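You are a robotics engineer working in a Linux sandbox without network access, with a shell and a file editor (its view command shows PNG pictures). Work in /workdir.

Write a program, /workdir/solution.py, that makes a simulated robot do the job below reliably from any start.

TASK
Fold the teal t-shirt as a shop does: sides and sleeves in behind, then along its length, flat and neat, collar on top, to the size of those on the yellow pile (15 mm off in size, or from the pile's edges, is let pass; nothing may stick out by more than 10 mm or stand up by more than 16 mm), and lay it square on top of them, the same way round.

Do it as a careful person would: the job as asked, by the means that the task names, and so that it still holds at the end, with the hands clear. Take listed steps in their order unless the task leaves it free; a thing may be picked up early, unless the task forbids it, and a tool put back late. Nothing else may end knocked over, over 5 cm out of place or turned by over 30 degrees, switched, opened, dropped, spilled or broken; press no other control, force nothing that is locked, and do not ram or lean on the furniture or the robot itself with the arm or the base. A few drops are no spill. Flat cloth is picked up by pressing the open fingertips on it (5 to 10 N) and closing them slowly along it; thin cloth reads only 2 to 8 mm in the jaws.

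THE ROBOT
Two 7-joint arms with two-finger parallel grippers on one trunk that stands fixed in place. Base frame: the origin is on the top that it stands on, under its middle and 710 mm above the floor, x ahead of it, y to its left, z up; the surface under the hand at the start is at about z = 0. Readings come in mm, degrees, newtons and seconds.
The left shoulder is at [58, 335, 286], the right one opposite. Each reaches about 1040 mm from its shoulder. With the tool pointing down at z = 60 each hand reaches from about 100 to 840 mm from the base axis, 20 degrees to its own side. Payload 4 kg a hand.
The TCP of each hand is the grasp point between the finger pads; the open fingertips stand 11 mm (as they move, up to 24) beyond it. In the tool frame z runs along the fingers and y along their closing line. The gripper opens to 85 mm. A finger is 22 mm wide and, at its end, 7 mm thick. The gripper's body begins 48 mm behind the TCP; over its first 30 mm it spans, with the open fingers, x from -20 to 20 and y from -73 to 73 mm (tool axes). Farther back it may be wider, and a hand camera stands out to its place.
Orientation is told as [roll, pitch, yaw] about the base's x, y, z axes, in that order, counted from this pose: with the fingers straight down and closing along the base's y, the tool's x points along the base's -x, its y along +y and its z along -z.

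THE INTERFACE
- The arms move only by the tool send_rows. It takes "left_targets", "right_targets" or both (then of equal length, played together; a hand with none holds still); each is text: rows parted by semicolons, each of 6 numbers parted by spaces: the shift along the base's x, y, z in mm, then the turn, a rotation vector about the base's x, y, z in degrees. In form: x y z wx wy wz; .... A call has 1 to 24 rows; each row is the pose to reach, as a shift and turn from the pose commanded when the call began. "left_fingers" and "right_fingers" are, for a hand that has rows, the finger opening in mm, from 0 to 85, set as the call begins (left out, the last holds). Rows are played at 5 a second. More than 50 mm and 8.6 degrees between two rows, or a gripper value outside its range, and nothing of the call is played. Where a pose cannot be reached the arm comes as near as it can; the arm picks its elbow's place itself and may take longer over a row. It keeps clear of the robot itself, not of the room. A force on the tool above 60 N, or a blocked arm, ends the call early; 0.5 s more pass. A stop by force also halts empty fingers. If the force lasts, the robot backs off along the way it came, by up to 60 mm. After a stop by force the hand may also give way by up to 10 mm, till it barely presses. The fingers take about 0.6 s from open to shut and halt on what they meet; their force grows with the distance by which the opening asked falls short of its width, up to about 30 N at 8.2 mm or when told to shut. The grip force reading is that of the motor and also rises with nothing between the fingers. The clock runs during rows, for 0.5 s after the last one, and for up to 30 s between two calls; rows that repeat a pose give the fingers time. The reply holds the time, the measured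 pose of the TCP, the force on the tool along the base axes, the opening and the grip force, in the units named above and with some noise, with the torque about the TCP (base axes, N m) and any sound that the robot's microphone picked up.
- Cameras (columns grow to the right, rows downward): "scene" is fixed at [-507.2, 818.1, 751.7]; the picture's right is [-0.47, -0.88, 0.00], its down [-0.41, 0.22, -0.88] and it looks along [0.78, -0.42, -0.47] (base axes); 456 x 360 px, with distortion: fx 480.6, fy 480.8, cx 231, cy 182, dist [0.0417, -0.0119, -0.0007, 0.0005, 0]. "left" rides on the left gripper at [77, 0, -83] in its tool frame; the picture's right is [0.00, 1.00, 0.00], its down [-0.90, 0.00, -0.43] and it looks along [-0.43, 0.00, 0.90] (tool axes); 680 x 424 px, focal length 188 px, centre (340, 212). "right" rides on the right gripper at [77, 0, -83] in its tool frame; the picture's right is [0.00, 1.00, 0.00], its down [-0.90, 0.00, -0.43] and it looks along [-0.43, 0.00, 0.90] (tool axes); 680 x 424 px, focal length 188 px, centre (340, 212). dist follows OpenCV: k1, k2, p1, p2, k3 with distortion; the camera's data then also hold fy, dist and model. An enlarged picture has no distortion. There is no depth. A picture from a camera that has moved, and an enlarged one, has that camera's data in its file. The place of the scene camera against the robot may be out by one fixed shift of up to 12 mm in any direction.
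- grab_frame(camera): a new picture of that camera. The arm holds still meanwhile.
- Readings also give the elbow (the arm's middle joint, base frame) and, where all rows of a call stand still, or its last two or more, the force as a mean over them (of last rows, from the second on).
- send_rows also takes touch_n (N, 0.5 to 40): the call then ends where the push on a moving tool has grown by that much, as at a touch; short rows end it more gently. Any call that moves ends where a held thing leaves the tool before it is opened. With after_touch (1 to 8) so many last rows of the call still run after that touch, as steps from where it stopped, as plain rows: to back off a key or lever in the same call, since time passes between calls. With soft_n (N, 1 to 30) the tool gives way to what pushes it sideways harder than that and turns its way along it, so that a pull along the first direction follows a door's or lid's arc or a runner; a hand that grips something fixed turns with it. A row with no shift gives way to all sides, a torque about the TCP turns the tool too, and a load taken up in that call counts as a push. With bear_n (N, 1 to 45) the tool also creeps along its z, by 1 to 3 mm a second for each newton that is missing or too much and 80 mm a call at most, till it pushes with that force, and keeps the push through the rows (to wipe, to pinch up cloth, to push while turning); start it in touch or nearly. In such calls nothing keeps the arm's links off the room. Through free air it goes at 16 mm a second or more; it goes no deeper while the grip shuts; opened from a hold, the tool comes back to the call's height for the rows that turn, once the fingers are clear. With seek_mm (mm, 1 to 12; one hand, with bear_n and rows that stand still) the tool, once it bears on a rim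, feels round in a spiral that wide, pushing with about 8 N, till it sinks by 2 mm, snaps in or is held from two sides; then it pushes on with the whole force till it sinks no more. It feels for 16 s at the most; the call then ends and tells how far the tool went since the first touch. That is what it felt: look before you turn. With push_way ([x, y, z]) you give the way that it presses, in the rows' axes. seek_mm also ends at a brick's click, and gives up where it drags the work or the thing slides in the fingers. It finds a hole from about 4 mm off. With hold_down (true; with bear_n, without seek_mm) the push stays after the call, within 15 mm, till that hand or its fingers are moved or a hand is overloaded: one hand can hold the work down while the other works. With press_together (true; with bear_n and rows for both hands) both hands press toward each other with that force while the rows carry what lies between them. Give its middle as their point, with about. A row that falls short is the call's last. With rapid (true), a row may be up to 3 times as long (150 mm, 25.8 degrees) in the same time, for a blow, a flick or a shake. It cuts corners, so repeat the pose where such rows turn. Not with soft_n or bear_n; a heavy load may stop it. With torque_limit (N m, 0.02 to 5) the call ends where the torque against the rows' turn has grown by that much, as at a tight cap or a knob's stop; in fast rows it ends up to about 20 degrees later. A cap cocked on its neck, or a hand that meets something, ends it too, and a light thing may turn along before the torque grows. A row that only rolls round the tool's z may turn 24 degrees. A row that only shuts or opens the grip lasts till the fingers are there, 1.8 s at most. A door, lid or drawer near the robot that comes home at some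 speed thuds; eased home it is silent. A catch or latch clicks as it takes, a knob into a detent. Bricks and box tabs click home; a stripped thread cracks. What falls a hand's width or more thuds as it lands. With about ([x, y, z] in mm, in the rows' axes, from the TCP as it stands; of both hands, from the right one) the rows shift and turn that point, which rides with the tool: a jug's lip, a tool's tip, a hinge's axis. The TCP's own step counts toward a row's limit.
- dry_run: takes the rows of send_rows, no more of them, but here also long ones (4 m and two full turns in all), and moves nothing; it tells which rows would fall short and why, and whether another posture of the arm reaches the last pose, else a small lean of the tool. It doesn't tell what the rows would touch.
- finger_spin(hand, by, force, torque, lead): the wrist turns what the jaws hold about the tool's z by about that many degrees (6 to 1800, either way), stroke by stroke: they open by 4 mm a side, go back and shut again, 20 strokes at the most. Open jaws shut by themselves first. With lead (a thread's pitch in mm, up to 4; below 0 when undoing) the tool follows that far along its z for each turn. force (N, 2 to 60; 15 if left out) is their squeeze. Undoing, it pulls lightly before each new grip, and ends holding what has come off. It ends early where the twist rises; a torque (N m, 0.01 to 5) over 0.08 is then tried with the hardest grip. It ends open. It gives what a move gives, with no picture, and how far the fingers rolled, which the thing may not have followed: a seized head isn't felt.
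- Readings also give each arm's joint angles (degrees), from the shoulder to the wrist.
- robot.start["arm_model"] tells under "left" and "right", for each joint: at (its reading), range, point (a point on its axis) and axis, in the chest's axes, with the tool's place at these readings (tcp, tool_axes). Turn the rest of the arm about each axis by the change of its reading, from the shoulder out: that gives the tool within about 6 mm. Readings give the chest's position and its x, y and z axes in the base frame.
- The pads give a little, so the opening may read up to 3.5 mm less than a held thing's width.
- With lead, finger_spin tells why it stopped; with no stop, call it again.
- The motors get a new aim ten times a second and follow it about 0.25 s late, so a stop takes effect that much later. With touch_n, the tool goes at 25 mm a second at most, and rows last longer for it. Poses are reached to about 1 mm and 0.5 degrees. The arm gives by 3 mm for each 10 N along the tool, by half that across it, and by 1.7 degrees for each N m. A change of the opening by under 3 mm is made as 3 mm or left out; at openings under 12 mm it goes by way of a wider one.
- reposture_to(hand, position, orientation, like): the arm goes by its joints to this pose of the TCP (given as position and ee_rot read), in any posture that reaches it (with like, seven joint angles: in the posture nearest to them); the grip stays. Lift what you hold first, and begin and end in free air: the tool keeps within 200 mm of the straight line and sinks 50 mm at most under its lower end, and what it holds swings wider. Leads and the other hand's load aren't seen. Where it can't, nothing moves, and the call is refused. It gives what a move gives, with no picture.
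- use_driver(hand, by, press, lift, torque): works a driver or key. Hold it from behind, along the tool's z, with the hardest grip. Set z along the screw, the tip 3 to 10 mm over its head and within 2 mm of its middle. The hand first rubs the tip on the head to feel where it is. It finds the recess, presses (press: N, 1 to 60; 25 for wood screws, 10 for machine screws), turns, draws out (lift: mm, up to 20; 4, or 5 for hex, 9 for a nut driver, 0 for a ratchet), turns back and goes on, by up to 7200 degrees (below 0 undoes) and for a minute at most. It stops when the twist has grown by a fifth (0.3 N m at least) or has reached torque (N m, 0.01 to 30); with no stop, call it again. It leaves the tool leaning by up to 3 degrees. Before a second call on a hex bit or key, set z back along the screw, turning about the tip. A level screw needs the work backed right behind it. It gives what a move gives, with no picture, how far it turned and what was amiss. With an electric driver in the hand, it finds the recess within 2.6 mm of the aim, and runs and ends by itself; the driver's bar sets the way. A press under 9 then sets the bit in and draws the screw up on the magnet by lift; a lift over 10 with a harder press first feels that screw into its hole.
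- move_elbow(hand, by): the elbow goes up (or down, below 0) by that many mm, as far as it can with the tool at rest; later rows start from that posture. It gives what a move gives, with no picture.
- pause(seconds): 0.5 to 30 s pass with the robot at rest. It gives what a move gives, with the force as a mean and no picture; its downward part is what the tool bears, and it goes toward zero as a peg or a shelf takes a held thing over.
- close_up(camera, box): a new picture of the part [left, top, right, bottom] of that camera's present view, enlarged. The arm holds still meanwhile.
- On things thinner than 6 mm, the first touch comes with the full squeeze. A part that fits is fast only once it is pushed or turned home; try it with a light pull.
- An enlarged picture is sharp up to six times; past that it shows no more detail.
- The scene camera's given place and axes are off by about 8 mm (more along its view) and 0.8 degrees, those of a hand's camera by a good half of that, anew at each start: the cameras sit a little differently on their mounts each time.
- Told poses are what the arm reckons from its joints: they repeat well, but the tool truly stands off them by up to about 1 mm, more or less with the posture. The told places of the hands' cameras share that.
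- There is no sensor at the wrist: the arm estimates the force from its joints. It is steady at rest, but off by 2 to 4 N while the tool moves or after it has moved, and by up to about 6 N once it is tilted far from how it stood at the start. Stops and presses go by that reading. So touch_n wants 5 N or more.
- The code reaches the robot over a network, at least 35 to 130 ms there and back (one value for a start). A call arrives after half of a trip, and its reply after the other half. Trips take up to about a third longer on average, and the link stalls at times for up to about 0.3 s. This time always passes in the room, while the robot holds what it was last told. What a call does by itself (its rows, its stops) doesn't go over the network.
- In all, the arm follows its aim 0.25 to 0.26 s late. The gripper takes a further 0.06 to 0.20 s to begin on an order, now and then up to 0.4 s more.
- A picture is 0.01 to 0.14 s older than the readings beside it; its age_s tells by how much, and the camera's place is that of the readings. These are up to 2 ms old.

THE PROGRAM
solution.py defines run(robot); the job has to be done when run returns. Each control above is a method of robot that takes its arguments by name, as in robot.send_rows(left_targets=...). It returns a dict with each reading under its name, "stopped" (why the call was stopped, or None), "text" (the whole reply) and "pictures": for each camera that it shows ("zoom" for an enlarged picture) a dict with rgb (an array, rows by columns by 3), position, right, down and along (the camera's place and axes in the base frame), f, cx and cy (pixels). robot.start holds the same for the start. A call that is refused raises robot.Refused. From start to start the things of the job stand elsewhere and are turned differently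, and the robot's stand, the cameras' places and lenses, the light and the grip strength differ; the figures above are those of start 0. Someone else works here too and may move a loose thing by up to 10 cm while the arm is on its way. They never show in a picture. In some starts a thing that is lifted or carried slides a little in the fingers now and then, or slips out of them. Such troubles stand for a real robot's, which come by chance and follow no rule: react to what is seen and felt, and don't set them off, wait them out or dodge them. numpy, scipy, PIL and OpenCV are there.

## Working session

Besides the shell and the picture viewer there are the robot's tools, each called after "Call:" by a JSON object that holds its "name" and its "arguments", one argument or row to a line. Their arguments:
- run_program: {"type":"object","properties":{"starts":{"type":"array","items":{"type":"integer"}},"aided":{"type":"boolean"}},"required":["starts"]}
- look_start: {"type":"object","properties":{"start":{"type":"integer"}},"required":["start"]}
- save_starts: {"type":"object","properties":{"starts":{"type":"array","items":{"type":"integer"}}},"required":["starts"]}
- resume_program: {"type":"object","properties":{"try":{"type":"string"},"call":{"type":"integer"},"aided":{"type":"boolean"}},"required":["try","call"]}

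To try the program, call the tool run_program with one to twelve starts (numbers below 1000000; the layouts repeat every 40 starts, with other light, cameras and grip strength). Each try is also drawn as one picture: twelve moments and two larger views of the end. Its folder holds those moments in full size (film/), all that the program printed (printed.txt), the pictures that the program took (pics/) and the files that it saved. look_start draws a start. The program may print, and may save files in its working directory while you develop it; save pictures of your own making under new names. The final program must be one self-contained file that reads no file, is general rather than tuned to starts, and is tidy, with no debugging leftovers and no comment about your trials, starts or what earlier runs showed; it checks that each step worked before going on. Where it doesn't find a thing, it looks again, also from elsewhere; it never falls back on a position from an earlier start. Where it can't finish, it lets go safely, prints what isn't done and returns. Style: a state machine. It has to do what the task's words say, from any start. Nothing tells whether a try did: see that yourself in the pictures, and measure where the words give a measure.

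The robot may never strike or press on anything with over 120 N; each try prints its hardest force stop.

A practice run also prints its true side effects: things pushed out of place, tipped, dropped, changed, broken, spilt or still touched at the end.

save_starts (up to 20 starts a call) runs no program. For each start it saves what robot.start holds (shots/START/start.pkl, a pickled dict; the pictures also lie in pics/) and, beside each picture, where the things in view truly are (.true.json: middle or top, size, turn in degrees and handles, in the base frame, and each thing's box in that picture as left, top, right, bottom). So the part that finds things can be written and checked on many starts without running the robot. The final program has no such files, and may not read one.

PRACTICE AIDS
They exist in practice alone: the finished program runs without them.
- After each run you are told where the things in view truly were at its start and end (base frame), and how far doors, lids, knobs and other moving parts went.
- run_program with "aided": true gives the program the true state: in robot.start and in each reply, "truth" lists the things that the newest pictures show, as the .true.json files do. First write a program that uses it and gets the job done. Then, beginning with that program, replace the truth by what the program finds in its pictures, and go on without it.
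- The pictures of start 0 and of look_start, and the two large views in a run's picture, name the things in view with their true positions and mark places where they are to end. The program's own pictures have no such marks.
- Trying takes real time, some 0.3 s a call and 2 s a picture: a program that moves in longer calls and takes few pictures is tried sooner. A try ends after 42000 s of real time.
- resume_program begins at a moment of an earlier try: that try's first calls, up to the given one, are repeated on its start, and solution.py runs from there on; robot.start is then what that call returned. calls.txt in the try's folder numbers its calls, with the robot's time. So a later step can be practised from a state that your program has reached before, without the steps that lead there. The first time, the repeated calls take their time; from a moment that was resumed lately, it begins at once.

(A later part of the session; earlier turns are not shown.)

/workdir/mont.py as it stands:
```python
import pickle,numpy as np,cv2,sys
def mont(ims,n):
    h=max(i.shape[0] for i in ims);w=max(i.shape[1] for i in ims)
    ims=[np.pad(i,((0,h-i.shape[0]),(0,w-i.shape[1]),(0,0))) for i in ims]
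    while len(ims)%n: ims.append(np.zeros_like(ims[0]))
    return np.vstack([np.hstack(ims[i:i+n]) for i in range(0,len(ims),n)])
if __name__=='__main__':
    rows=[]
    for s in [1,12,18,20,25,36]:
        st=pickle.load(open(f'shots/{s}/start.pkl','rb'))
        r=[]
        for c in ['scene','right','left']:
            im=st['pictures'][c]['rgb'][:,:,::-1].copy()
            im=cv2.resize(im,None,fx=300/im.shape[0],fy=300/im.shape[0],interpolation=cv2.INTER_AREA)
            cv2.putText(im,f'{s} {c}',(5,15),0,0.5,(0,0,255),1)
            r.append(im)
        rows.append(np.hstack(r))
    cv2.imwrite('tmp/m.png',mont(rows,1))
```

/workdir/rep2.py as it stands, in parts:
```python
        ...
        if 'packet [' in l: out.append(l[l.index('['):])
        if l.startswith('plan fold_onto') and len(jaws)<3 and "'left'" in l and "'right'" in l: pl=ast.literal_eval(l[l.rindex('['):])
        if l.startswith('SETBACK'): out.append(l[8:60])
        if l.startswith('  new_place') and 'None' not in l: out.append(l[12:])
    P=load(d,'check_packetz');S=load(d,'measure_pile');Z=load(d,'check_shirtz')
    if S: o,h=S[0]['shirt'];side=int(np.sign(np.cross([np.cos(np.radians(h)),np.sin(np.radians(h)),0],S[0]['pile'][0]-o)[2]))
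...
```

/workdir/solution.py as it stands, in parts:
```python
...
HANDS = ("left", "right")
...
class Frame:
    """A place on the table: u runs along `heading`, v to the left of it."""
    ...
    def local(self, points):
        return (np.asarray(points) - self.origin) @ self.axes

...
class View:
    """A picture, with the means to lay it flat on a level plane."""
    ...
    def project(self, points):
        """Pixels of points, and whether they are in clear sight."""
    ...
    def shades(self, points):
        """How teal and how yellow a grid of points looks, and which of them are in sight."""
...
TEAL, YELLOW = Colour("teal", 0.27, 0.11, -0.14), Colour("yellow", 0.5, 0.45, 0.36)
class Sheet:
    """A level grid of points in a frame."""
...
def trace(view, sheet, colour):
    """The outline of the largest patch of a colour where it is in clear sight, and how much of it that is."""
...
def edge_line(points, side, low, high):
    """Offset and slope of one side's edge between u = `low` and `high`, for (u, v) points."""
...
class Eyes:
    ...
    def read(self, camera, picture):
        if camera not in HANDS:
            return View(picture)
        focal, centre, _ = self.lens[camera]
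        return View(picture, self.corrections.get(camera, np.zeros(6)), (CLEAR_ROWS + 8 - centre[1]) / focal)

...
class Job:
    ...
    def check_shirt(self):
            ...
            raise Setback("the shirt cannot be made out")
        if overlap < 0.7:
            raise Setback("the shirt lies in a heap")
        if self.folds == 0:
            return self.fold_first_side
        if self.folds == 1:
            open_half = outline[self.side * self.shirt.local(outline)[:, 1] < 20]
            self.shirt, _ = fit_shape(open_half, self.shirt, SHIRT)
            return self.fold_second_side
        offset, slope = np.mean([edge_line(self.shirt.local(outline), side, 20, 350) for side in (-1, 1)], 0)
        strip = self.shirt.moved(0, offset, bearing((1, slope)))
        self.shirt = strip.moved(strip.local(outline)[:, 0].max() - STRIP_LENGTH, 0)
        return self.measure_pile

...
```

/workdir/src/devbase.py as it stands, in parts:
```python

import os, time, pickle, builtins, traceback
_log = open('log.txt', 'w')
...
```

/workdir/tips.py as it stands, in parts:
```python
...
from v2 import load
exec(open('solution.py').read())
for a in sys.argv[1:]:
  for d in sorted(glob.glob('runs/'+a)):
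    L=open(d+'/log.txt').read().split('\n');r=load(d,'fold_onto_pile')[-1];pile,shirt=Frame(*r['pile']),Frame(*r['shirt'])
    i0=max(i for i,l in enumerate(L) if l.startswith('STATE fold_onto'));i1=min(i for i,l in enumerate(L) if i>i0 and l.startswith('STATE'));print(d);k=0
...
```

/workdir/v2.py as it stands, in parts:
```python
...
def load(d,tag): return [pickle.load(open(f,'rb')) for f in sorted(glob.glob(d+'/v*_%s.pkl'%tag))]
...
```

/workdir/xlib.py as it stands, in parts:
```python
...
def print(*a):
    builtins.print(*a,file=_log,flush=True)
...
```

```bash
cd /workdir && cat > an.py <<'EOF'
import sys,glob,re,ast,pickle
from v2 import load
exec(open('solution.py').read().split('import os, time')[0])
def view(r): return View(r['pic'],r['corr'])
def marks(v,fr,z,ulo,uhi):
    sh=Sheet(fr,(ulo,-150),(uhi,150),z,1);o,_=trace(v,sh,TEAL);p=fr.local(o)[:,:2]
    px,_=v.project(sh.points);c=cv2.remap(v.rgb,px.astype('f4'),None,1);s=v.shades(sh.points)
    body=ndimage.binary_fill_holes(s['teal']>.11);fl=ndimage.binary_opening(body&(s['teal']<0.03),iterations=3)
    l,n=ndimage.label(fl);f=l==1+np.argmax(ndimage.sum(fl,l,range(1,n+1))) if n else fl
    flower=np.array([sh.u[f].mean(),sh.v[f].mean()]) if n else np.zeros(2)
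    best=(9e9,)
    neck=np.array([(388,-60),(397,-50),(389,-38),(383.5,-10),(383.5,10),(389,38),(397,50),(388,60)]);top=p[p[:,0]>p[:,0].max()-32]
    for dv in np.arange(-30,31):
        q=top[np.abs(top[:,1]-dv)<60]
        if len(q)<20: continue
        r=q[:,0]-np.interp(q[:,1]-dv,neck[:,1],neck[:,0]);A=np.c_[np.ones(len(q)),q[:,1]];e=np.abs(r-A@np.linalg.lstsq(A,r,rcond=None)[0]).mean()
        if e<best[0]: best=e,dv
    return p,flower,best[1]
rows=[]
for a in sys.argv[1:]:
  for d in sorted(glob.glob('runs/'+a),key=lambda s:(s[:8],int(s.split('start')[1]))):
    Z=load(d,'check_shirtz');P=load(d,'check_packetz');S2=load(d,'fold_second_side');M=load(d,'measure_pile')
    if len(Z)!=2 or not P: continue
    L=open(d+'/log.txt').read().split('\n');f1=Frame(*S2[0]['shirt']);o,_=trace(view(Z[0]),Sheet(f1,(-30,-260),(430,260),6,1),TEAL);q=f1.local(o)
    side=1 if q[:,1].max()<-q[:,1].min() else -1
    c1=side*edge_line(q,side,20,350)@[[1,1],[22,345]]
    f2=Frame(*M[0]['shirt']);p,fl,nv=marks(view(Z[1]),f2,9,-30,430);mid=np.interp(345,[fl[0],390],[fl[1],nv])
    e1,e2=[s*(edge_line(p,s,20,350)@[[1,1],[22,345]]) for s in (side,-side)]
    pf=Frame(*P[0]['pile']);pp,pfl,pn=marks(view(P[0]),pf,54,-40,240)
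    up=pp[pp[:,0]>110];lo=pp[(pp[:,0]<45)&(pp[:,0]>10)];w=lambda x,s:(s*x[:,1]).max()
    pl=[l for l in L if l.startswith('plan fold_second')][-1];st=ast.literal_eval(pl[pl.index('{'):pl.index('}')+1]);nu=ast.literal_eval(pl[pl.rindex('['):])
    sh=[h for h in HANDS if st[h][0]==side][0];k=6*HANDS.index(sh)
    p3=[l for l in L if l.startswith('plan fold_onto') and "'left'" in l and "'right'" in l][-1];s3=ast.literal_eval(p3[p3.index('{'):p3.index('}')+1]);n3=ast.literal_eval(p3[p3.rindex('['):])
    dr=(n3[11]-n3[5])*-s3['left'][0]
    print(d[5:].replace('_start',':').ljust(8),'%2d'%side,'c1 %3.0f %3.0f'%tuple(c1),'| strip hem %3.0f sh %3.0f = %3.0f+%3.0f'%(e1[0]+e2[0],e1[1]+e2[1],e1[1]-side*mid,e2[1]+side*mid),'| pack %3.0f = %3.0f+%3.0f'%(w(up,1)+w(up,-1),w(up,side)-side*pn,w(up,-side)+side*pn),'low %3.0f'%(w(lo,1)+w(lo,-1)),'neck %3d droll %3d'%(pn,dr),'cen %3.0f %3.0f'%((w(up,1)-w(up,-1))/2,(w(lo,1)-w(lo,-1))/2),'u %3.0f %3.0f'%(pp[:,0].min(),pp[:,0].max()))
EOF
python an.py '015*' '016*' '020*'
```

```text
015:4    -1 c1  77  65 | strip hem 175 sh 159 =  81+ 78 | pack 191 =  93+ 98 low 168 neck  -6 droll -39 cen  -4  -1 u  -7 194
015:7    -1 c1  75  65 | strip hem 185 sh 162 =  84+ 77 | pack 208 =  91+117 low 170 neck  -7 droll  -6 cen   6   3 u   2 202
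015:8    -1 c1  73  66 | strip hem 187 sh 157 =  81+ 76 | pack 201 =  95+106 low 176 neck   3 droll  24 cen   8   2 u  -7 194
015:12   -1 c1  72  68 | strip hem 179 sh 158 =  67+ 91 | pack 194 =  95+ 99 low 167 neck   4 droll   3 cen   6   0 u  -0 202
015:13   -1 c1  77  66 | strip hem 178 sh 159 =  83+ 76 | pack 193 =  92+101 low 172 neck  -5 droll -36 cen  -1   1 u  -3 196
015:23   -1 c1  76  68 | strip hem 178 sh 157 =  80+ 77 | pack 214 = 107+107 low 179 neck  -3 droll -29 cen  -3  -6 u  -0 195
015:24   -1 c1  77  57 | strip hem 179 sh 156 =  73+ 84 | pack 209 =  83+126 low 172 neck -26 droll   2 cen  -4  -2 u   2 197
015:26   -1 c1  77  64 | strip hem 175 sh 158 =  83+ 75 | pack 209 =  90+119 low 170 neck  -5 droll -45 cen  10  -4 u  -1 192
015:29   -1 c1  75  67 | strip hem 178 sh 162 =  84+ 77 | pack 190 =  97+ 93 low 169 neck  -1 droll   2 cen  -3  -3 u  -4 194
015:36   -1 c1  78  66 | strip hem 181 sh 163 =  82+ 81 | pack 186 =  78+108 low 170 neck -11 droll -29 cen   4  -3 u  -9 186
016:9    -1 c1  63  66 | strip hem 154 sh 160 =  83+ 77 | pack 181 =  93+ 88 low 159 neck   4 droll  -9 cen   2   1 u  -2 198
016:11   -1 c1  65  58 | strip hem 151 sh 153 =  72+ 81 | pack 184 =  80+104 low 157 neck  -7 droll   5 cen   5  -0 u  -1 203
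016:28   -1 c1  63  66 | strip hem 153 sh 159 =  84+ 76 | pack 181 =  97+ 84 low 163 neck   4 droll   6 cen  -3  -2 u  -3 197
016:50   -1 c1  50  72 | strip hem 142 sh 160 =  81+ 79 | pack 184 =  98+ 86 low 157 neck   0 droll   5 cen  -6  -2 u  -2 199
016:54   -1 c1  61  67 | strip hem 138 sh 169 =  85+ 84 | pack 193 =  87+106 low 161 neck  -5 droll  -5 cen   5   3 u  -3 191
016:65   -1 c1  64  68 | strip hem 146 sh 156 =  78+ 78 | pack 187 =  94+ 93 low 156 neck   1 droll  10 cen   0  -0 u  -2 195
016:107  -1 c1  63  66 | strip hem 154 sh 160 =  83+ 77 | pack 190 =  91+ 99 low 166 neck  -3 droll  -4 cen   1   4 u   7 202
016:112  -1 c1  61  61 | strip hem 157 sh 152 =  75+ 77 | pack 173 =  85+ 88 low 156 neck   1 droll  -3 cen   2  -0 u   5 200
016:141  -1 c1  50  61 | strip hem 142 sh 151 =  70+ 81 | pack 171 =  79+ 92 low 148 neck  -3 droll   0 cen   4  -1 u   2 199
016:154  -1 c1  50  68 | strip hem 141 sh 163 =  78+ 85 | pack 185 =  90+ 95 low 155 neck   0 droll  16 cen   2   0 u   8 204
016:157  -1 c1  49  66 | strip hem 139 sh 155 =  73+ 83 | pack 180 =  83+ 97 low 153 neck  -4 droll  -1 cen   3   3 u   4 197
020:17   -1 c1  65  67 | strip hem 162 sh 164 =  81+ 83 | pack 191 =  97+ 94 low 164 neck   0 droll   8 cen  -2  -1 u   1 201
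020:35   -1 c1  74  66 | strip hem 173 sh 173 =  91+ 82 | pack 202 = 100+102 low 177 neck   2 droll -35 cen   3   2 u  -9 193
020:46   -1 c1  64  65 | strip hem 156 sh 170 =  86+ 84 | pack 209 = 103+106 low 165 neck   6 droll  10 cen   8   1 u  -2 201
020:60   -1 c1  63  69 | strip hem 160 sh 167 =  83+ 84 | pack 202 =  99+103 low 166 neck  -4 droll  -8 cen  -2   2 u  -1 196
020:61   -1 c1  61  65 | strip hem 159 sh 168 =  85+ 83 | pack 200 =  95+105 low 169 neck   6 droll  13 cen  11   3 u  -1 201
020:63   -1 c1  65  67 | strip hem 154 sh 163 =  78+ 85 | pack 203 =  96+107 low 168 neck -11 droll  -9 cen  -5  -4 u  -5 195
020:73   -1 c1  63  72 | strip hem 152 sh 168 =  84+ 84 | pack 203 = 106+ 97 low 171 neck  -1 droll   8 cen  -5  -2 u  -3 199
020:76   -1 c1  78  65 | strip hem 167 sh 166 =  83+ 83 | pack 189 =  84+105 low 169 neck -26 droll -31 cen -15  -5 u -14 195
020:87   -1 c1  63  67 | strip hem 154 sh 157 =  82+ 75 | pack 186 = 122+ 64 low 160 neck  29 droll   0 cen  -0   2 u   1 199
020:94   -1 c1  65  68 | strip hem 153 sh 165 =  79+ 86 | pack 196 =  84+112 low 168 neck  -6 droll  -4 cen   8   5 u  -5 194
```

```bash
cd /workdir; ls; wc -l src/*; cat build.sh; cat src/a_geometry.py
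```

```text
an.py
build.sh
e1.py
e2.py
e3.py
e4.py
e5.py
ed.py
ev.py
exps
hm.py
hm4.py
kin.py
lay.py
lv.py
mall.sh
mk.sh
mock0.py
mock1.py
mock2.py
mont.py
msum.py
om.py
ortho.py
ov.py
pics
pm.py
pv.py
rep.py
rep2.py
runs
sel.py
shots
solution.py
src
src_011
src_016
start0
t.py
tips.py
tmp
tp.py
tp2.py
tq.py
tr.py
ts.py
tv.py
v2.py
vw.py
xlib.py
   86 src/a_geometry.py
  106 src/b_arms.py
  123 src/c_plan.py
  187 src/d_rig.py
   96 src/dev1.py
   11 src/dev2.py
   71 src/dev3.py
    4 src/dev4.py
   46 src/dev5.py
   80 src/devbase.py
   71 src/e_eyes.py
  195 src/e_see.py
   74 src/f_folds.py
  354 src/g_job.py
 1504 total
#!/bin/bash
# build.sh LAST...  -> solution.py
cd /workdir/src; cat a_geometry.py b_arms.py c_plan.py d_rig.py e_see.py e_eyes.py f_folds.py "$@" > ../solution.py
import itertools

import cv2
import numpy as np
from scipy import ndimage, optimize
from scipy.sparse import csgraph
from scipy.spatial import ConvexHull
from scipy.spatial.transform import Rotation

HANDS = ("left", "right")
X_AXIS, Y_AXIS, UP = np.eye(3)
TOOL_DOWN = np.diag([-1.0, 1.0, -1.0])


class Setback(Exception):
    """A step did not do what it should."""


# ---------------------------------------------------------------- geometry

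def turn(axis, degrees):
    """Rotation matrices about one unit axis, for an angle or an array of angles."""
    skew = np.cross(np.eye(3), axis)
    angle = np.radians(np.asarray(degrees, float))[..., None, None]
    return np.eye(3) + np.sin(angle) * skew + (1 - np.cos(angle)) * (skew @ skew)


def tool_axes(heading, roll=0.0, pitch=0.0, flip=0):
    """Tool axes for jaws that close across `heading`.

    The hand rolls about the heading, pitches about its closing line, and `flip`
    puts its camera on the other side.
    """
    return (turn(UP, heading) @ turn(X_AXIS, roll) @ turn(Y_AXIS, pitch)
            @ turn(UP, 180.0 * flip) @ TOOL_DOWN)


def wrap(degrees):
    return (degrees + 180.0) % 360.0 - 180.0


def bearing(vector):
    return float(np.degrees(np.arctan2(vector[1], vector[0])))


def other_hand(hand):
    return HANDS[hand == "left"]


def short_of(value, least):
    return np.maximum(least - value, 0.0)


class Frame:
    """A place on the table: u runs along `heading`, v to the left of it."""

    def __init__(self, origin, heading):
        self.origin = np.array([origin[0], origin[1], 0.0])
        self.heading = wrap(float(heading))
        self.axes = turn(UP, heading)

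    def at(self, u, v, z=0.0):
        return self.origin + np.stack(np.broadcast_arrays(u, v, z), -1) @ self.axes.T

    def local(self, points):
        return (np.asarray(points) - self.origin) @ self.axes

    def moved(self, u, v, by=0.0):
        return Frame(self.at(u, v), self.heading + by)

    def box(self, low, high, z=0.0):
        """The corners and the middle of a level rectangle."""
        return self.at(*np.array([*itertools.product(*zip(low, high)), np.add(low, high) / 2]).T, z)


def segment_gaps(first, second):
    """Distances between all segments of two sets, shaped (..., n, 2, 3) and (..., m, 2, 3)."""
    a, b = first[..., :, None, 0, :], second[..., None, :, 0, :]
    d, e = first[..., :, None, 1, :] - a, second[..., None, :, 1, :] - b
    r = a - b
    dd, ee, de, dr, er = (np.einsum("...i,...i", p, q)
                          for p, q in ((d, d), (e, e), (d, e), (d, r), (e, r)))
    s = np.clip((de * er - dr * ee) / (dd * ee - de * de + 1e-6), 0, 1)
    t = np.clip((de * s + er) / ee, 0, 1)
    s = np.clip((de * t - dr) / dd, 0, 1)
    return np.linalg.norm(r + s[..., None] * d - t[..., None] * e, axis=-1)
```

```bash
cd /workdir; cat src/f_folds.py
```

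```text
# ---------------------------------------------------------------- the strokes

HOVER = 125.0
HEM_GRIP, SHOULDER_GRIP = 22.0, 345.0
# Where the side folds are pinched, from the middle line, at the hem and at the shoulder.
# The strip is narrower than the pile, because it spreads again while it hangs from the hands.
FIRST_LINE, SECOND_LINE = np.array([74.0, 69.5]), np.array([82.5, 86.0])
# The grips' way in the second side fold: (outward shift, height at the shoulder, height at the hem).
# They rise in an arc about the first crease, which so stays on the table.
SECOND_WAY = [(-12, 25, 25), (-12, 80, 80), (-44, 140, 140), (-92, 174, 168), (-140, 168, 146),
              (-120, 132, 100), (-50, 72, 42), (23, 14, 10), (37, 5, 5)]
# The length fold is pinched this far from the hem, through the side flaps, so that they stay shut.
LENGTH_LINE, LENGTH_SPAN = 199.0, 94.0
# The jaws' opening and the push for a pinch, and how thick the cloth lies there.
SIDE_PINCH, LENGTH_PINCH = (30, 7, 5), (52, 10, 9)
# Ways of the grips over the pile, as (distance from its crease edge, height), each with its price.
# The best begins well beyond the collar edge: both halves are drawn up over it and come to lie taut.
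LAYING_END = [(150, 103), (92, 62), (31, 16), (20, 9)]
LAYING_WAYS = [([(252, 205), (248, 165), (205, 135), *LAYING_END], 0.0),
               ([(232, 205), (230, 168), (200, 138), *LAYING_END], 2.5),
               ([(218, 205), (218, 170), (196, 140), *LAYING_END], 6.0),
               ([(205, 205), (205, 175), (190, 145), *LAYING_END], 10.0)]


def first_way(drag):
    """The grips' way in the first side fold, which draws the shirt along by about `drag`."""
    return [(-12, 25, 25), (min(-12, drag - 140), 155, 155), (drag - 212, 196, 192), (drag - 198, 162, 158),
            (drag - 105, 52, 48), (drag - 12, 8, 8), (drag, 5, 5)]


def side_stroke(shirt, side, line, way):
    """Pinch the shirt along a line on one side of its middle and lay that side under."""
    taper = bearing((SHOULDER_GRIP - HEM_GRIP, side * (line[1] - line[0])))
    crease = shirt.moved((HEM_GRIP + SHOULDER_GRIP) / 2, side * line.mean(), 90 + 90 * side + taper)
    top = int(np.argmax([point[1] for point in way]))
    stages = np.interp(range(len(way)), [-1, top, top + 1, len(way) - 1], [0, 1, 2, 3])
    keys = [(crease, HOVER, 0, 0), (crease, 0, 0, 0)]
    keys += [(crease.moved(0, -out), (shoulder + hem) / 2, side * (hem - shoulder), stage)
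             for (out, shoulder, hem), stage in zip(way, stages)]
    return Stroke(SHOULDER_GRIP - HEM_GRIP, [*keys, (keys[-1][0], HOVER, 0, 3)])


def length_stroke(strip, pile, way):
    """Pinch the strip across its middle, carry it over the pile and lay its hem half under."""
    crease = strip.moved(LENGTH_LINE, 0, -90)
    heights = [height for _, height in way]
    stages = np.interp(heights, [heights[-1], heights[0]], [3, 2])
    laying = [(pile.moved(u, 0, -90), PILE_TOP + height, 0, stage) for (u, height), stage in zip(way, stages)]
    keys = [(crease, HOVER, 0, 0), (crease, 0, 0, 0), (crease.moved(0, 8), 28, 0, 0.1),
            (crease.moved(0, 25), laying[0][1], 0, 1), *laying, (laying[-1][0], PILE_TOP + 90, 0, 3)]
    return Stroke(LENGTH_SPAN, keys, swing=4)


def push_stroke(pile, direction, distance):
    """Push the pile at its foot with both open fingertips, along one of its axes."""
    depth = (PILE_HIGH - PILE_LOW)[direction // 90 % 2] / 2
    contact = pile.moved(PILE_MIDDLE, 0, direction).moved(-depth - FINGER_WIDTH / 2, 0)
    keys = [(-28, HOVER), (-28, 5), (distance, 5), (distance - 25, 8), (distance - 30, HOVER)]
    return Stroke(0, [(contact.moved(u, 0), z, 0, 0) for u, z in keys], pitch=-20, reach=OPEN_REACH)


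def pushed(pile, direction, distance):
    return pile.moved(*(turn(UP, direction) @ X_AXIS * distance)[:2])


def is_free(pile, strip, room):
    """Whether the pile would stand clear of the shirt, the post and the arms' feet, inside the work's room."""
    box = joined(*[[(PILE_LOW[0], PILE_HIGH[1]), PILE_HIGH]] * 2)
    feet = np.array([POST[0, 0], *room.feet])
    corners = pile.box(PILE_LOW, PILE_HIGH)
    return (distances(pile.local(feet), box).min() > 70 and distances(strip.local(corners), STRIP).min() > 25
            and distances(pile.local(strip.at(*STRIP.T)), box).min() > 25 and room.depth(corners).min() > 50)
```

```bash
cd /workdir; cat src/g_job.py 2>/dev/null || cat g_job.py
```

```text
# ---------------------------------------------------------------- the job

TABLE = Frame((0, 0), 0), (-450, -750), (1000, 1000)
# Spots of the table to look at for a thing that the first pictures do not show.
SURVEY = [(400, 0), (330, 420), (330, -420), (120, 600), (120, -600), (-60, 170), (-60, -170), (650, 250),
          (650, -250)]
MOST_SETBACKS = 8
EASY_COST, SLIDE_PRICE = 11.0, 3.0
EDGE_TOLERANCE = 15.0


class Job:
    """The state machine: each state is a method that returns the next one."""

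    def __init__(self, robot):
        self.rig = Rig(robot)
        self.eyes, self.planner = Eyes(self.rig), Planner(self.rig.chains)
        self.views = [self.eyes.read(*item) for item in robot.start["pictures"].items()]
        self.known = {"hands": ([self.rig.pose(hand)[0] for hand in HANDS], 110),
                      "elbows": ([np.array(robot.start[hand + "_elbow"]) for hand in HANDS], 62)}
        self.shirt = self.pile = self.pile_home = self.plan = self.slide = self.doubted = None
        self.lookers, self.side, self.folds = HANDS, 1, 0
        self.may_slide, self.laid = True, False
        self.after_setback, self.undone = self.find_shirt, "the teal shirt is not folded"

    def run(self):
        state, setbacks = self.find_shirt, 0
        while state:
            try:
                state = state()
            except Setback as setback:
                print(f"{state.__name__}: {setback}")
                setbacks += 1
                self.let_go_safely()
                if setbacks < MOST_SETBACKS:
                    state = self.after_setback
                else:
                    state = self.return_pile if setbacks < MOST_SETBACKS + 2 else None
        if self.pile_home:
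            print("Not done: the yellow pile is not back in its place.")
        print(f"Not done: {self.undone}." if self.undone else "The teal shirt lies folded on the yellow pile.")

    @property
    def room(self):
        return Room(self.rig.chains, self.known.values())

    @property
    def forms(self):
        """The shirt's outline after no, one and two side folds."""
        return [SHIRT, HALF_FOLDED[self.side], STRIP]

    # ---- finding things

    def look(self, points, hands=HANDS, unlike=(), favour=40):
        hand, yaw = self.eyes.face(points, self.room, hands, unlike, favour)
        self.views.append(self.eyes.take(hand))
        return self.views[-1], hand, yaw

    def search(self, colour, shape, z):
        """Find a shape in the pictures so far, or else in new ones from elsewhere."""
        sheet, spots = Sheet(*TABLE, z, 6), list(SURVEY)
        while True:
            frame, share, _ = best_match(evidence(self.views, sheet, colour), sheet, shape)
            if share > 0.6:
                return frame
            if not spots:
                self.views = []
                raise Setback(f"the {colour.name} cloth is not in sight")
            if share > 0.15:
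                spots.sort(key=lambda spot: np.linalg.norm(frame.origin[:2] - spot))
            self.look(Frame(spots.pop(0), 0).box((-130, -130), (130, 130), z), favour=8)

    def find_shirt(self):
        self.shirt = self.search(TEAL, SHIRT, 3)
        self.known["shirt"] = self.shirt.at(*SHIRT.T), 120
        return self.measure_shirt

    def measure_shirt(self):
        """Two looks from opposite sides give the flat shirt's place and the camera's seat on its mount."""
        sightings, hands, yaws = [], self.lookers, []
        for _ in range(2):
            view, hand, yaw = self.look(self.shirt.at(*surround(SHIRT, 15), 3), hands, yaws)
            outline, _ = trace(view, Sheet(self.shirt, (-130, -370), (530, 370), 3, 1.5), TEAL)
            shirt, share = fit_shape(outline, self.shirt, SHIRT)
            if share < 0.45 or (sightings and shift_between(shirt, self.shirt, SHIRT) > 35):
                self.views = [view]
                raise Setback("the shirt is not where it was seen")
            sightings.append((view, outline))
            self.shirt, hands, yaws = shirt, [hand], [yaw]
        self.eyes.corrections[hand], self.shirt = calibrate(sightings, self.shirt)
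        self.known["shirt"] = self.shirt.at(*SHIRT.T), 130
        return self.find_pile

    def find_pile(self):
        """Place the pile; the camera that sees it best is calibrated while the shirt still lies flat."""
        self.pile = self.pile or self.search(YELLOW, PILE, PILE_RIM)
        hand = self.locate_pile(favour=8)
        if hand not in self.eyes.corrections:
            self.lookers = [hand]
            return self.measure_shirt
        self.after_setback = self.check_shirt
        return self.fold_first_side

    def locate_pile(self, favour=40):
        """Measure the top shirt of the pile, following it if it has been moved; tells which hand looked."""
        for attempt in range(4):
            middle = self.pile.moved(PILE_MIDDLE, 0)
            self.known[f"pile {len(self.known)}"] = self.pile.box(PILE_LOW, PILE_HIGH), 150
            view, hand, _ = self.look(middle.box((-125, -125), (125, 125), PILE_TOP), favour=favour)
            outline, seen = trace(view, Sheet(middle, (-260, -260), (260, 260), PILE_RIM, 1.5), YELLOW)
            if len(outline) > 30:
                self.pile, share = fit_pile(outline, middle.heading)
                if share > 0.7 and seen > 0.7 and np.linalg.norm(middle.local(self.pile.at(PILE_MIDDLE, 0))) < 30:
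                    return hand
            if attempt or len(outline) <= 30:
                self.views = [view]
                self.pile = self.search(YELLOW, PILE, PILE_RIM)
        raise Setback("the yellow pile cannot be made out")

    def new_place(self, frame, shape, colour, z):
        """Where a shape has been moved to, as both hands see it from where they are; None if it lies at `frame`."""
        sheet, parts = Sheet(frame, shape.min(0) - 130, shape.max(0) + 130, z, 2), []
        for view in map(self.eyes.take, HANDS):
            points, _ = trace(view, sheet, colour)
            parts.append(points[np.linalg.norm(points - view.eye, axis=1) < 2 * (view.eye[2] - z)])
        outline = np.vstack(parts)
        if len(outline) < 50:
            return None
        found, _ = fit_shape(outline, frame, shape)
        before, after = (np.mean(np.abs(distances(place.local(outline), shape)) > 14) for place in (frame, found))
        moved = before > 0.5 or (before - after > 0.14 and shift_between(found, frame, shape) > 18)
        return found if moved else None

    def check_shirt(self):
        """Look at the shirt, tell how far it is folded, and go on from there."""
        yaws = []
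        for _ in range(3):
            view, _, yaw = self.look(self.shirt.at(*surround(self.forms[self.folds], 35), 8), unlike=yaws)
            outline, seen = trace(view, Sheet(self.shirt, (-200, -420), (600, 420), 3 + 3 * self.folds, 1.5), TEAL)
            if len(outline) < 30:
                self.views = [view]
                self.shirt = self.search(TEAL, self.forms[self.folds], 6)
                continue
            sheet = Sheet(self.shirt, (-200, -420), (600, 420), 6, 5)
            votes = evidence([view], sheet, TEAL)
            matches = [best_match(votes, sheet, form, range(-40, 41, 4)) for form in self.forms]
            self.folds = int(np.argmax([overlap for _, _, overlap in matches]))
            frame, _, overlap = matches[self.folds]
            self.shirt, _ = fit_shape(outline, frame, self.forms[self.folds])
            self.known[f"shirt {self.folds}"] = self.shirt.at(*self.forms[self.folds].T), 110
            if seen > 0.85:
                break
            yaws.append(yaw)
        if seen < 0.5:
            raise Setback("the shirt cannot be made out")
        if overlap < 0.7:
            raise Setback("the shirt lies in a heap")
        if self.folds == 0:
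            return self.fold_first_side
        if self.folds == 1:
            open_half = outline[self.side * self.shirt.local(outline)[:, 1] < 20]
            self.shirt, _ = fit_shape(open_half, self.shirt, SHIRT)
            return self.fold_second_side
        offset, slope = np.mean([edge_line(self.shirt.local(outline), side, 20, 350) for side in (-1, 1)], 0)
        strip = self.shirt.moved(0, offset, bearing((1, slope)))
        self.shirt = strip.moved(strip.local(outline)[:, 0].max() - STRIP_LENGTH, 0)
        return self.measure_pile

    def measure_pile(self):
        self.locate_pile()
        return self.fold_onto_pile

    # ---- handling the cloth

    def reach(self, plan):
        """Bring the hands to where a plan begins."""
        if plan.trouble > MOST_TROUBLE:
            raise Setback("the work is out of the arms' reach")
        goals = {hand: track[0] for hand, track in plan.joints.items()}
        if len(goals) == 1:
            (hand, track), = plan.joints.items()
            goals.update(self.rig.aside(hand, self.rig.chains[hand].limbs(track)[0], self.room))
        self.rig.travel(*self.rig.route(goals, self.room))
        self.plan = plan

    def grip(self, plan, opening, force, thickness):
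        """Pinch the cloth with both hands, if it still lies where it was seen."""
        rig, shape = self.rig, self.forms[self.folds]
        self.reach(plan)
        down = {hand: poses[-1] for hand, poses in plan.between(0, 1).items()}
        rig.play({hand: [(position + 50 * UP, axes)] for hand, (position, axes) in down.items()}, opening)
        seen_twice = self.doubted and shift_between(self.doubted, self.shirt, shape) < 10
        if not seen_twice and self.new_place(self.shirt, shape, TEAL, 3 + 3 * self.folds):
            self.doubted = self.shirt
            raise Setback("the shirt has been moved")
        for attempt in range(3):
            empty = [hand for hand in HANDS if hand not in rig.holding]
            if attempt:
                rig.shift(empty, 12 * UP, opening)
                rig.set_fingers(empty, opening + 8 * attempt)
            rig.play({hand: [(down[hand][0] + thickness * UP, down[hand][1])] for hand in empty})
            rig.pinch(empty, min(force + 2 * attempt, 10))
            if len(rig.holding) == 2:
                return rig.play(plan.between(1, 2), step=30)
        raise Setback("the fingers do not catch the cloth")

    def let_go(self, opening):
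        self.rig.set_fingers(self.plan.poses, opening)
        self.rig.draw_back(self.plan.poses)
        self.rig.play({hand: poses[-1:] for hand, poses in self.plan.poses.items()})
        self.plan = None

    def let_go_safely(self):
        """Go back along a stroke that was broken off, put the cloth down and lift the hands clear."""
        rig, plan, self.plan = self.rig, self.plan, None
        if not plan:
            return
        hands, lifted = list(plan.poses), plan.stroke.key_rows[2]
        row = int(np.argmin(sum(np.linalg.norm([pose[0] - rig.aim[hand][0] for pose in poses], axis=1)
                                for hand, poses in plan.poses.items())))
        back = {hand: poses[lifted:row][::-1] for hand, poses in plan.poses.items()}
        steps = [lambda: rig.play(back, step=30)] if rig.holding and row > lifted else []
        steps += [lambda: rig.set_fingers(hands, 40), lambda: rig.draw_back(hands),
                  lambda: rig.shift(hands, UP * max(20, 170 - min(rig.aim[hand][0][2] for hand in hands)))]
        for step in steps:
            try:
                step()
            except Setback as setback:
                print(f"while letting go: {setback}")

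    # ---- folding

    def fold_side(self, plan):
        self.grip(plan, *SIDE_PINCH)
        self.rig.play(plan.between(2, -2), step=30)
        self.let_go(24)
        self.folds += 1

    def fold_first_side(self):
        """Choose the side, and how far to draw the shirt, so that both side folds are within reach."""
        options = []
        away = -int(np.sign(self.shirt.local(self.pile.origin)[1]))
        for side, drag in ((away, 37), (away, 100), (away, 150), (-away, 37)):
            after = self.shirt.moved(0, side * (drag + 8))
            plans = [self.planner.plan(stroke, self.room) for stroke in (
                side_stroke(self.shirt, side, FIRST_LINE, first_way(drag)),
                side_stroke(after, -side, SECOND_LINE, SECOND_WAY))]
            options.append((plans[0].cost + plans[1].cost + drag / 60, side, after, plans[0]))
            if min(option[0] for option in options) < 2.5 + drag / 60:
                break
        _, self.side, after, plan = min(options, key=lambda option: option[0])
        self.fold_side(plan)
        self.shirt = after
        return self.check_shirt

    def fold_second_side(self):
        self.fold_side(self.planner.plan(side_stroke(self.shirt, -self.side, SECOND_LINE, SECOND_WAY), self.room))
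        self.shirt = self.shirt.moved(0, -self.side * 52)
        return self.check_shirt

    def plan_laying(self):
        """The cost, the plan and the way of the best laying that is within reach."""
        options = []
        for way, price in LAYING_WAYS:
            plan = self.planner.plan(length_stroke(self.shirt, self.pile, way), self.room)
            options.append((plan.cost + price, plan, way))
            if plan.trouble < 0.5:
                break
        return min(options, key=lambda option: option[0])

    def fold_onto_pile(self):
        """Lift the strip at the length fold, carry it over the pile and lay it down there."""
        cost, plan, way = self.plan_laying()
        if cost > EASY_COST and self.may_slide:
            self.may_slide, self.slide = False, self.best_slide(cost - SLIDE_PRICE)
            if self.slide:
                return self.slide_pile
        self.grip(plan, *LENGTH_PINCH)
        self.rig.play(plan.between(2, 4), step=30)
        pile = self.new_place(self.pile, PILE, YELLOW, PILE_RIM)
        if pile:
            self.pile, stroke = pile, length_stroke(self.shirt, pile, way)
            self.plan = plan = Plan(self.planner, stroke, plan.style, plan.numbers, self.room)
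            self.rig.play({hand: poses[-1:] for hand, poses in plan.between(3, 4).items()}, step=15)
        self.rig.play(plan.between(4, -2), step=30)
        self.laid, self.after_setback = True, self.check_packet
        self.undone = "the folded shirt has not been checked"
        self.let_go(30)
        return self.check_packet

    def check_packet(self):
        """Measure the folded shirt's edges against the pile's."""
        yaws = []
        for _ in range(3):
            view, _, yaw = self.look(self.pile.box(PILE_LOW - 28, PILE_HIGH + 28, PACKET_TOP), unlike=yaws)
            outline, seen = trace(view, Sheet(self.pile, (-150, -250), (350, 250), PACKET_TOP, 1), TEAL)
            if seen > 0.6:
                break
            yaws.append(yaw)
        if len(outline) < 30:
            self.undone = "the folded shirt is not on the pile"
            return self.return_pile
        points = self.pile.local(outline)[:, :2]
        error = np.abs([PILE_LOW - points.min(0), points.max(0) - PILE_HIGH]).max()
        self.undone = None if error < EDGE_TOLERANCE else f"the folded shirt is {error:.0f} mm off the pile's edges"
        return self.return_pile

    # ---- bringing the pile within reach of both hands

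    def push(self, plan):
        self.rig.set_fingers(plan.poses, 85)
        self.rig.play(plan.between(0, 2), step=25, touch_n=25)
        self.rig.play(plan.between(2, -1))
        self.plan = None

    def best_slide(self, limit):
        """The push, with the pile's new place, that makes the laying easiest, if any costs less than `limit`."""
        best = None
        for direction, distance in itertools.product((0, 90, 180, 270), (90, 150)):
            pile = pushed(self.pile, direction, distance)
            if not is_free(pile, self.shirt, self.room):
                continue
            plans = [self.planner.plan(stroke, self.room) for stroke in (
                push_stroke(self.pile, direction, distance), length_stroke(self.shirt, pile, LAYING_WAYS[0][0]),
                push_stroke(pile, (direction + 180) % 360, distance))]
            cost = sum(plan.cost for plan in plans)
            if cost < limit:
                best, limit = (plans[0], pile), cost
        return best

    def slide_pile(self):
        plan, pile = self.slide
        self.reach(plan)
        self.pile_home = self.pile
        self.push(plan)
        self.pile = pile
        return self.measure_pile

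    def return_pile(self):
        if not self.pile_home:
            return None
        way = self.pile.local(self.pile_home.at(PILE_MIDDLE, 0)) - (PILE_MIDDLE, 0, 0)
        direction, distance = int(round(bearing(way) / 90)) % 4 * 90, np.abs(way).max()
        plan = self.planner.plan(push_stroke(self.pile, direction, distance), self.room)
        self.reach(plan)
        self.push(plan)
        self.pile, self.pile_home = pushed(self.pile, direction, distance), None
        return self.check_packet if self.laid else None


def run(robot):
    Job(robot).run()
```

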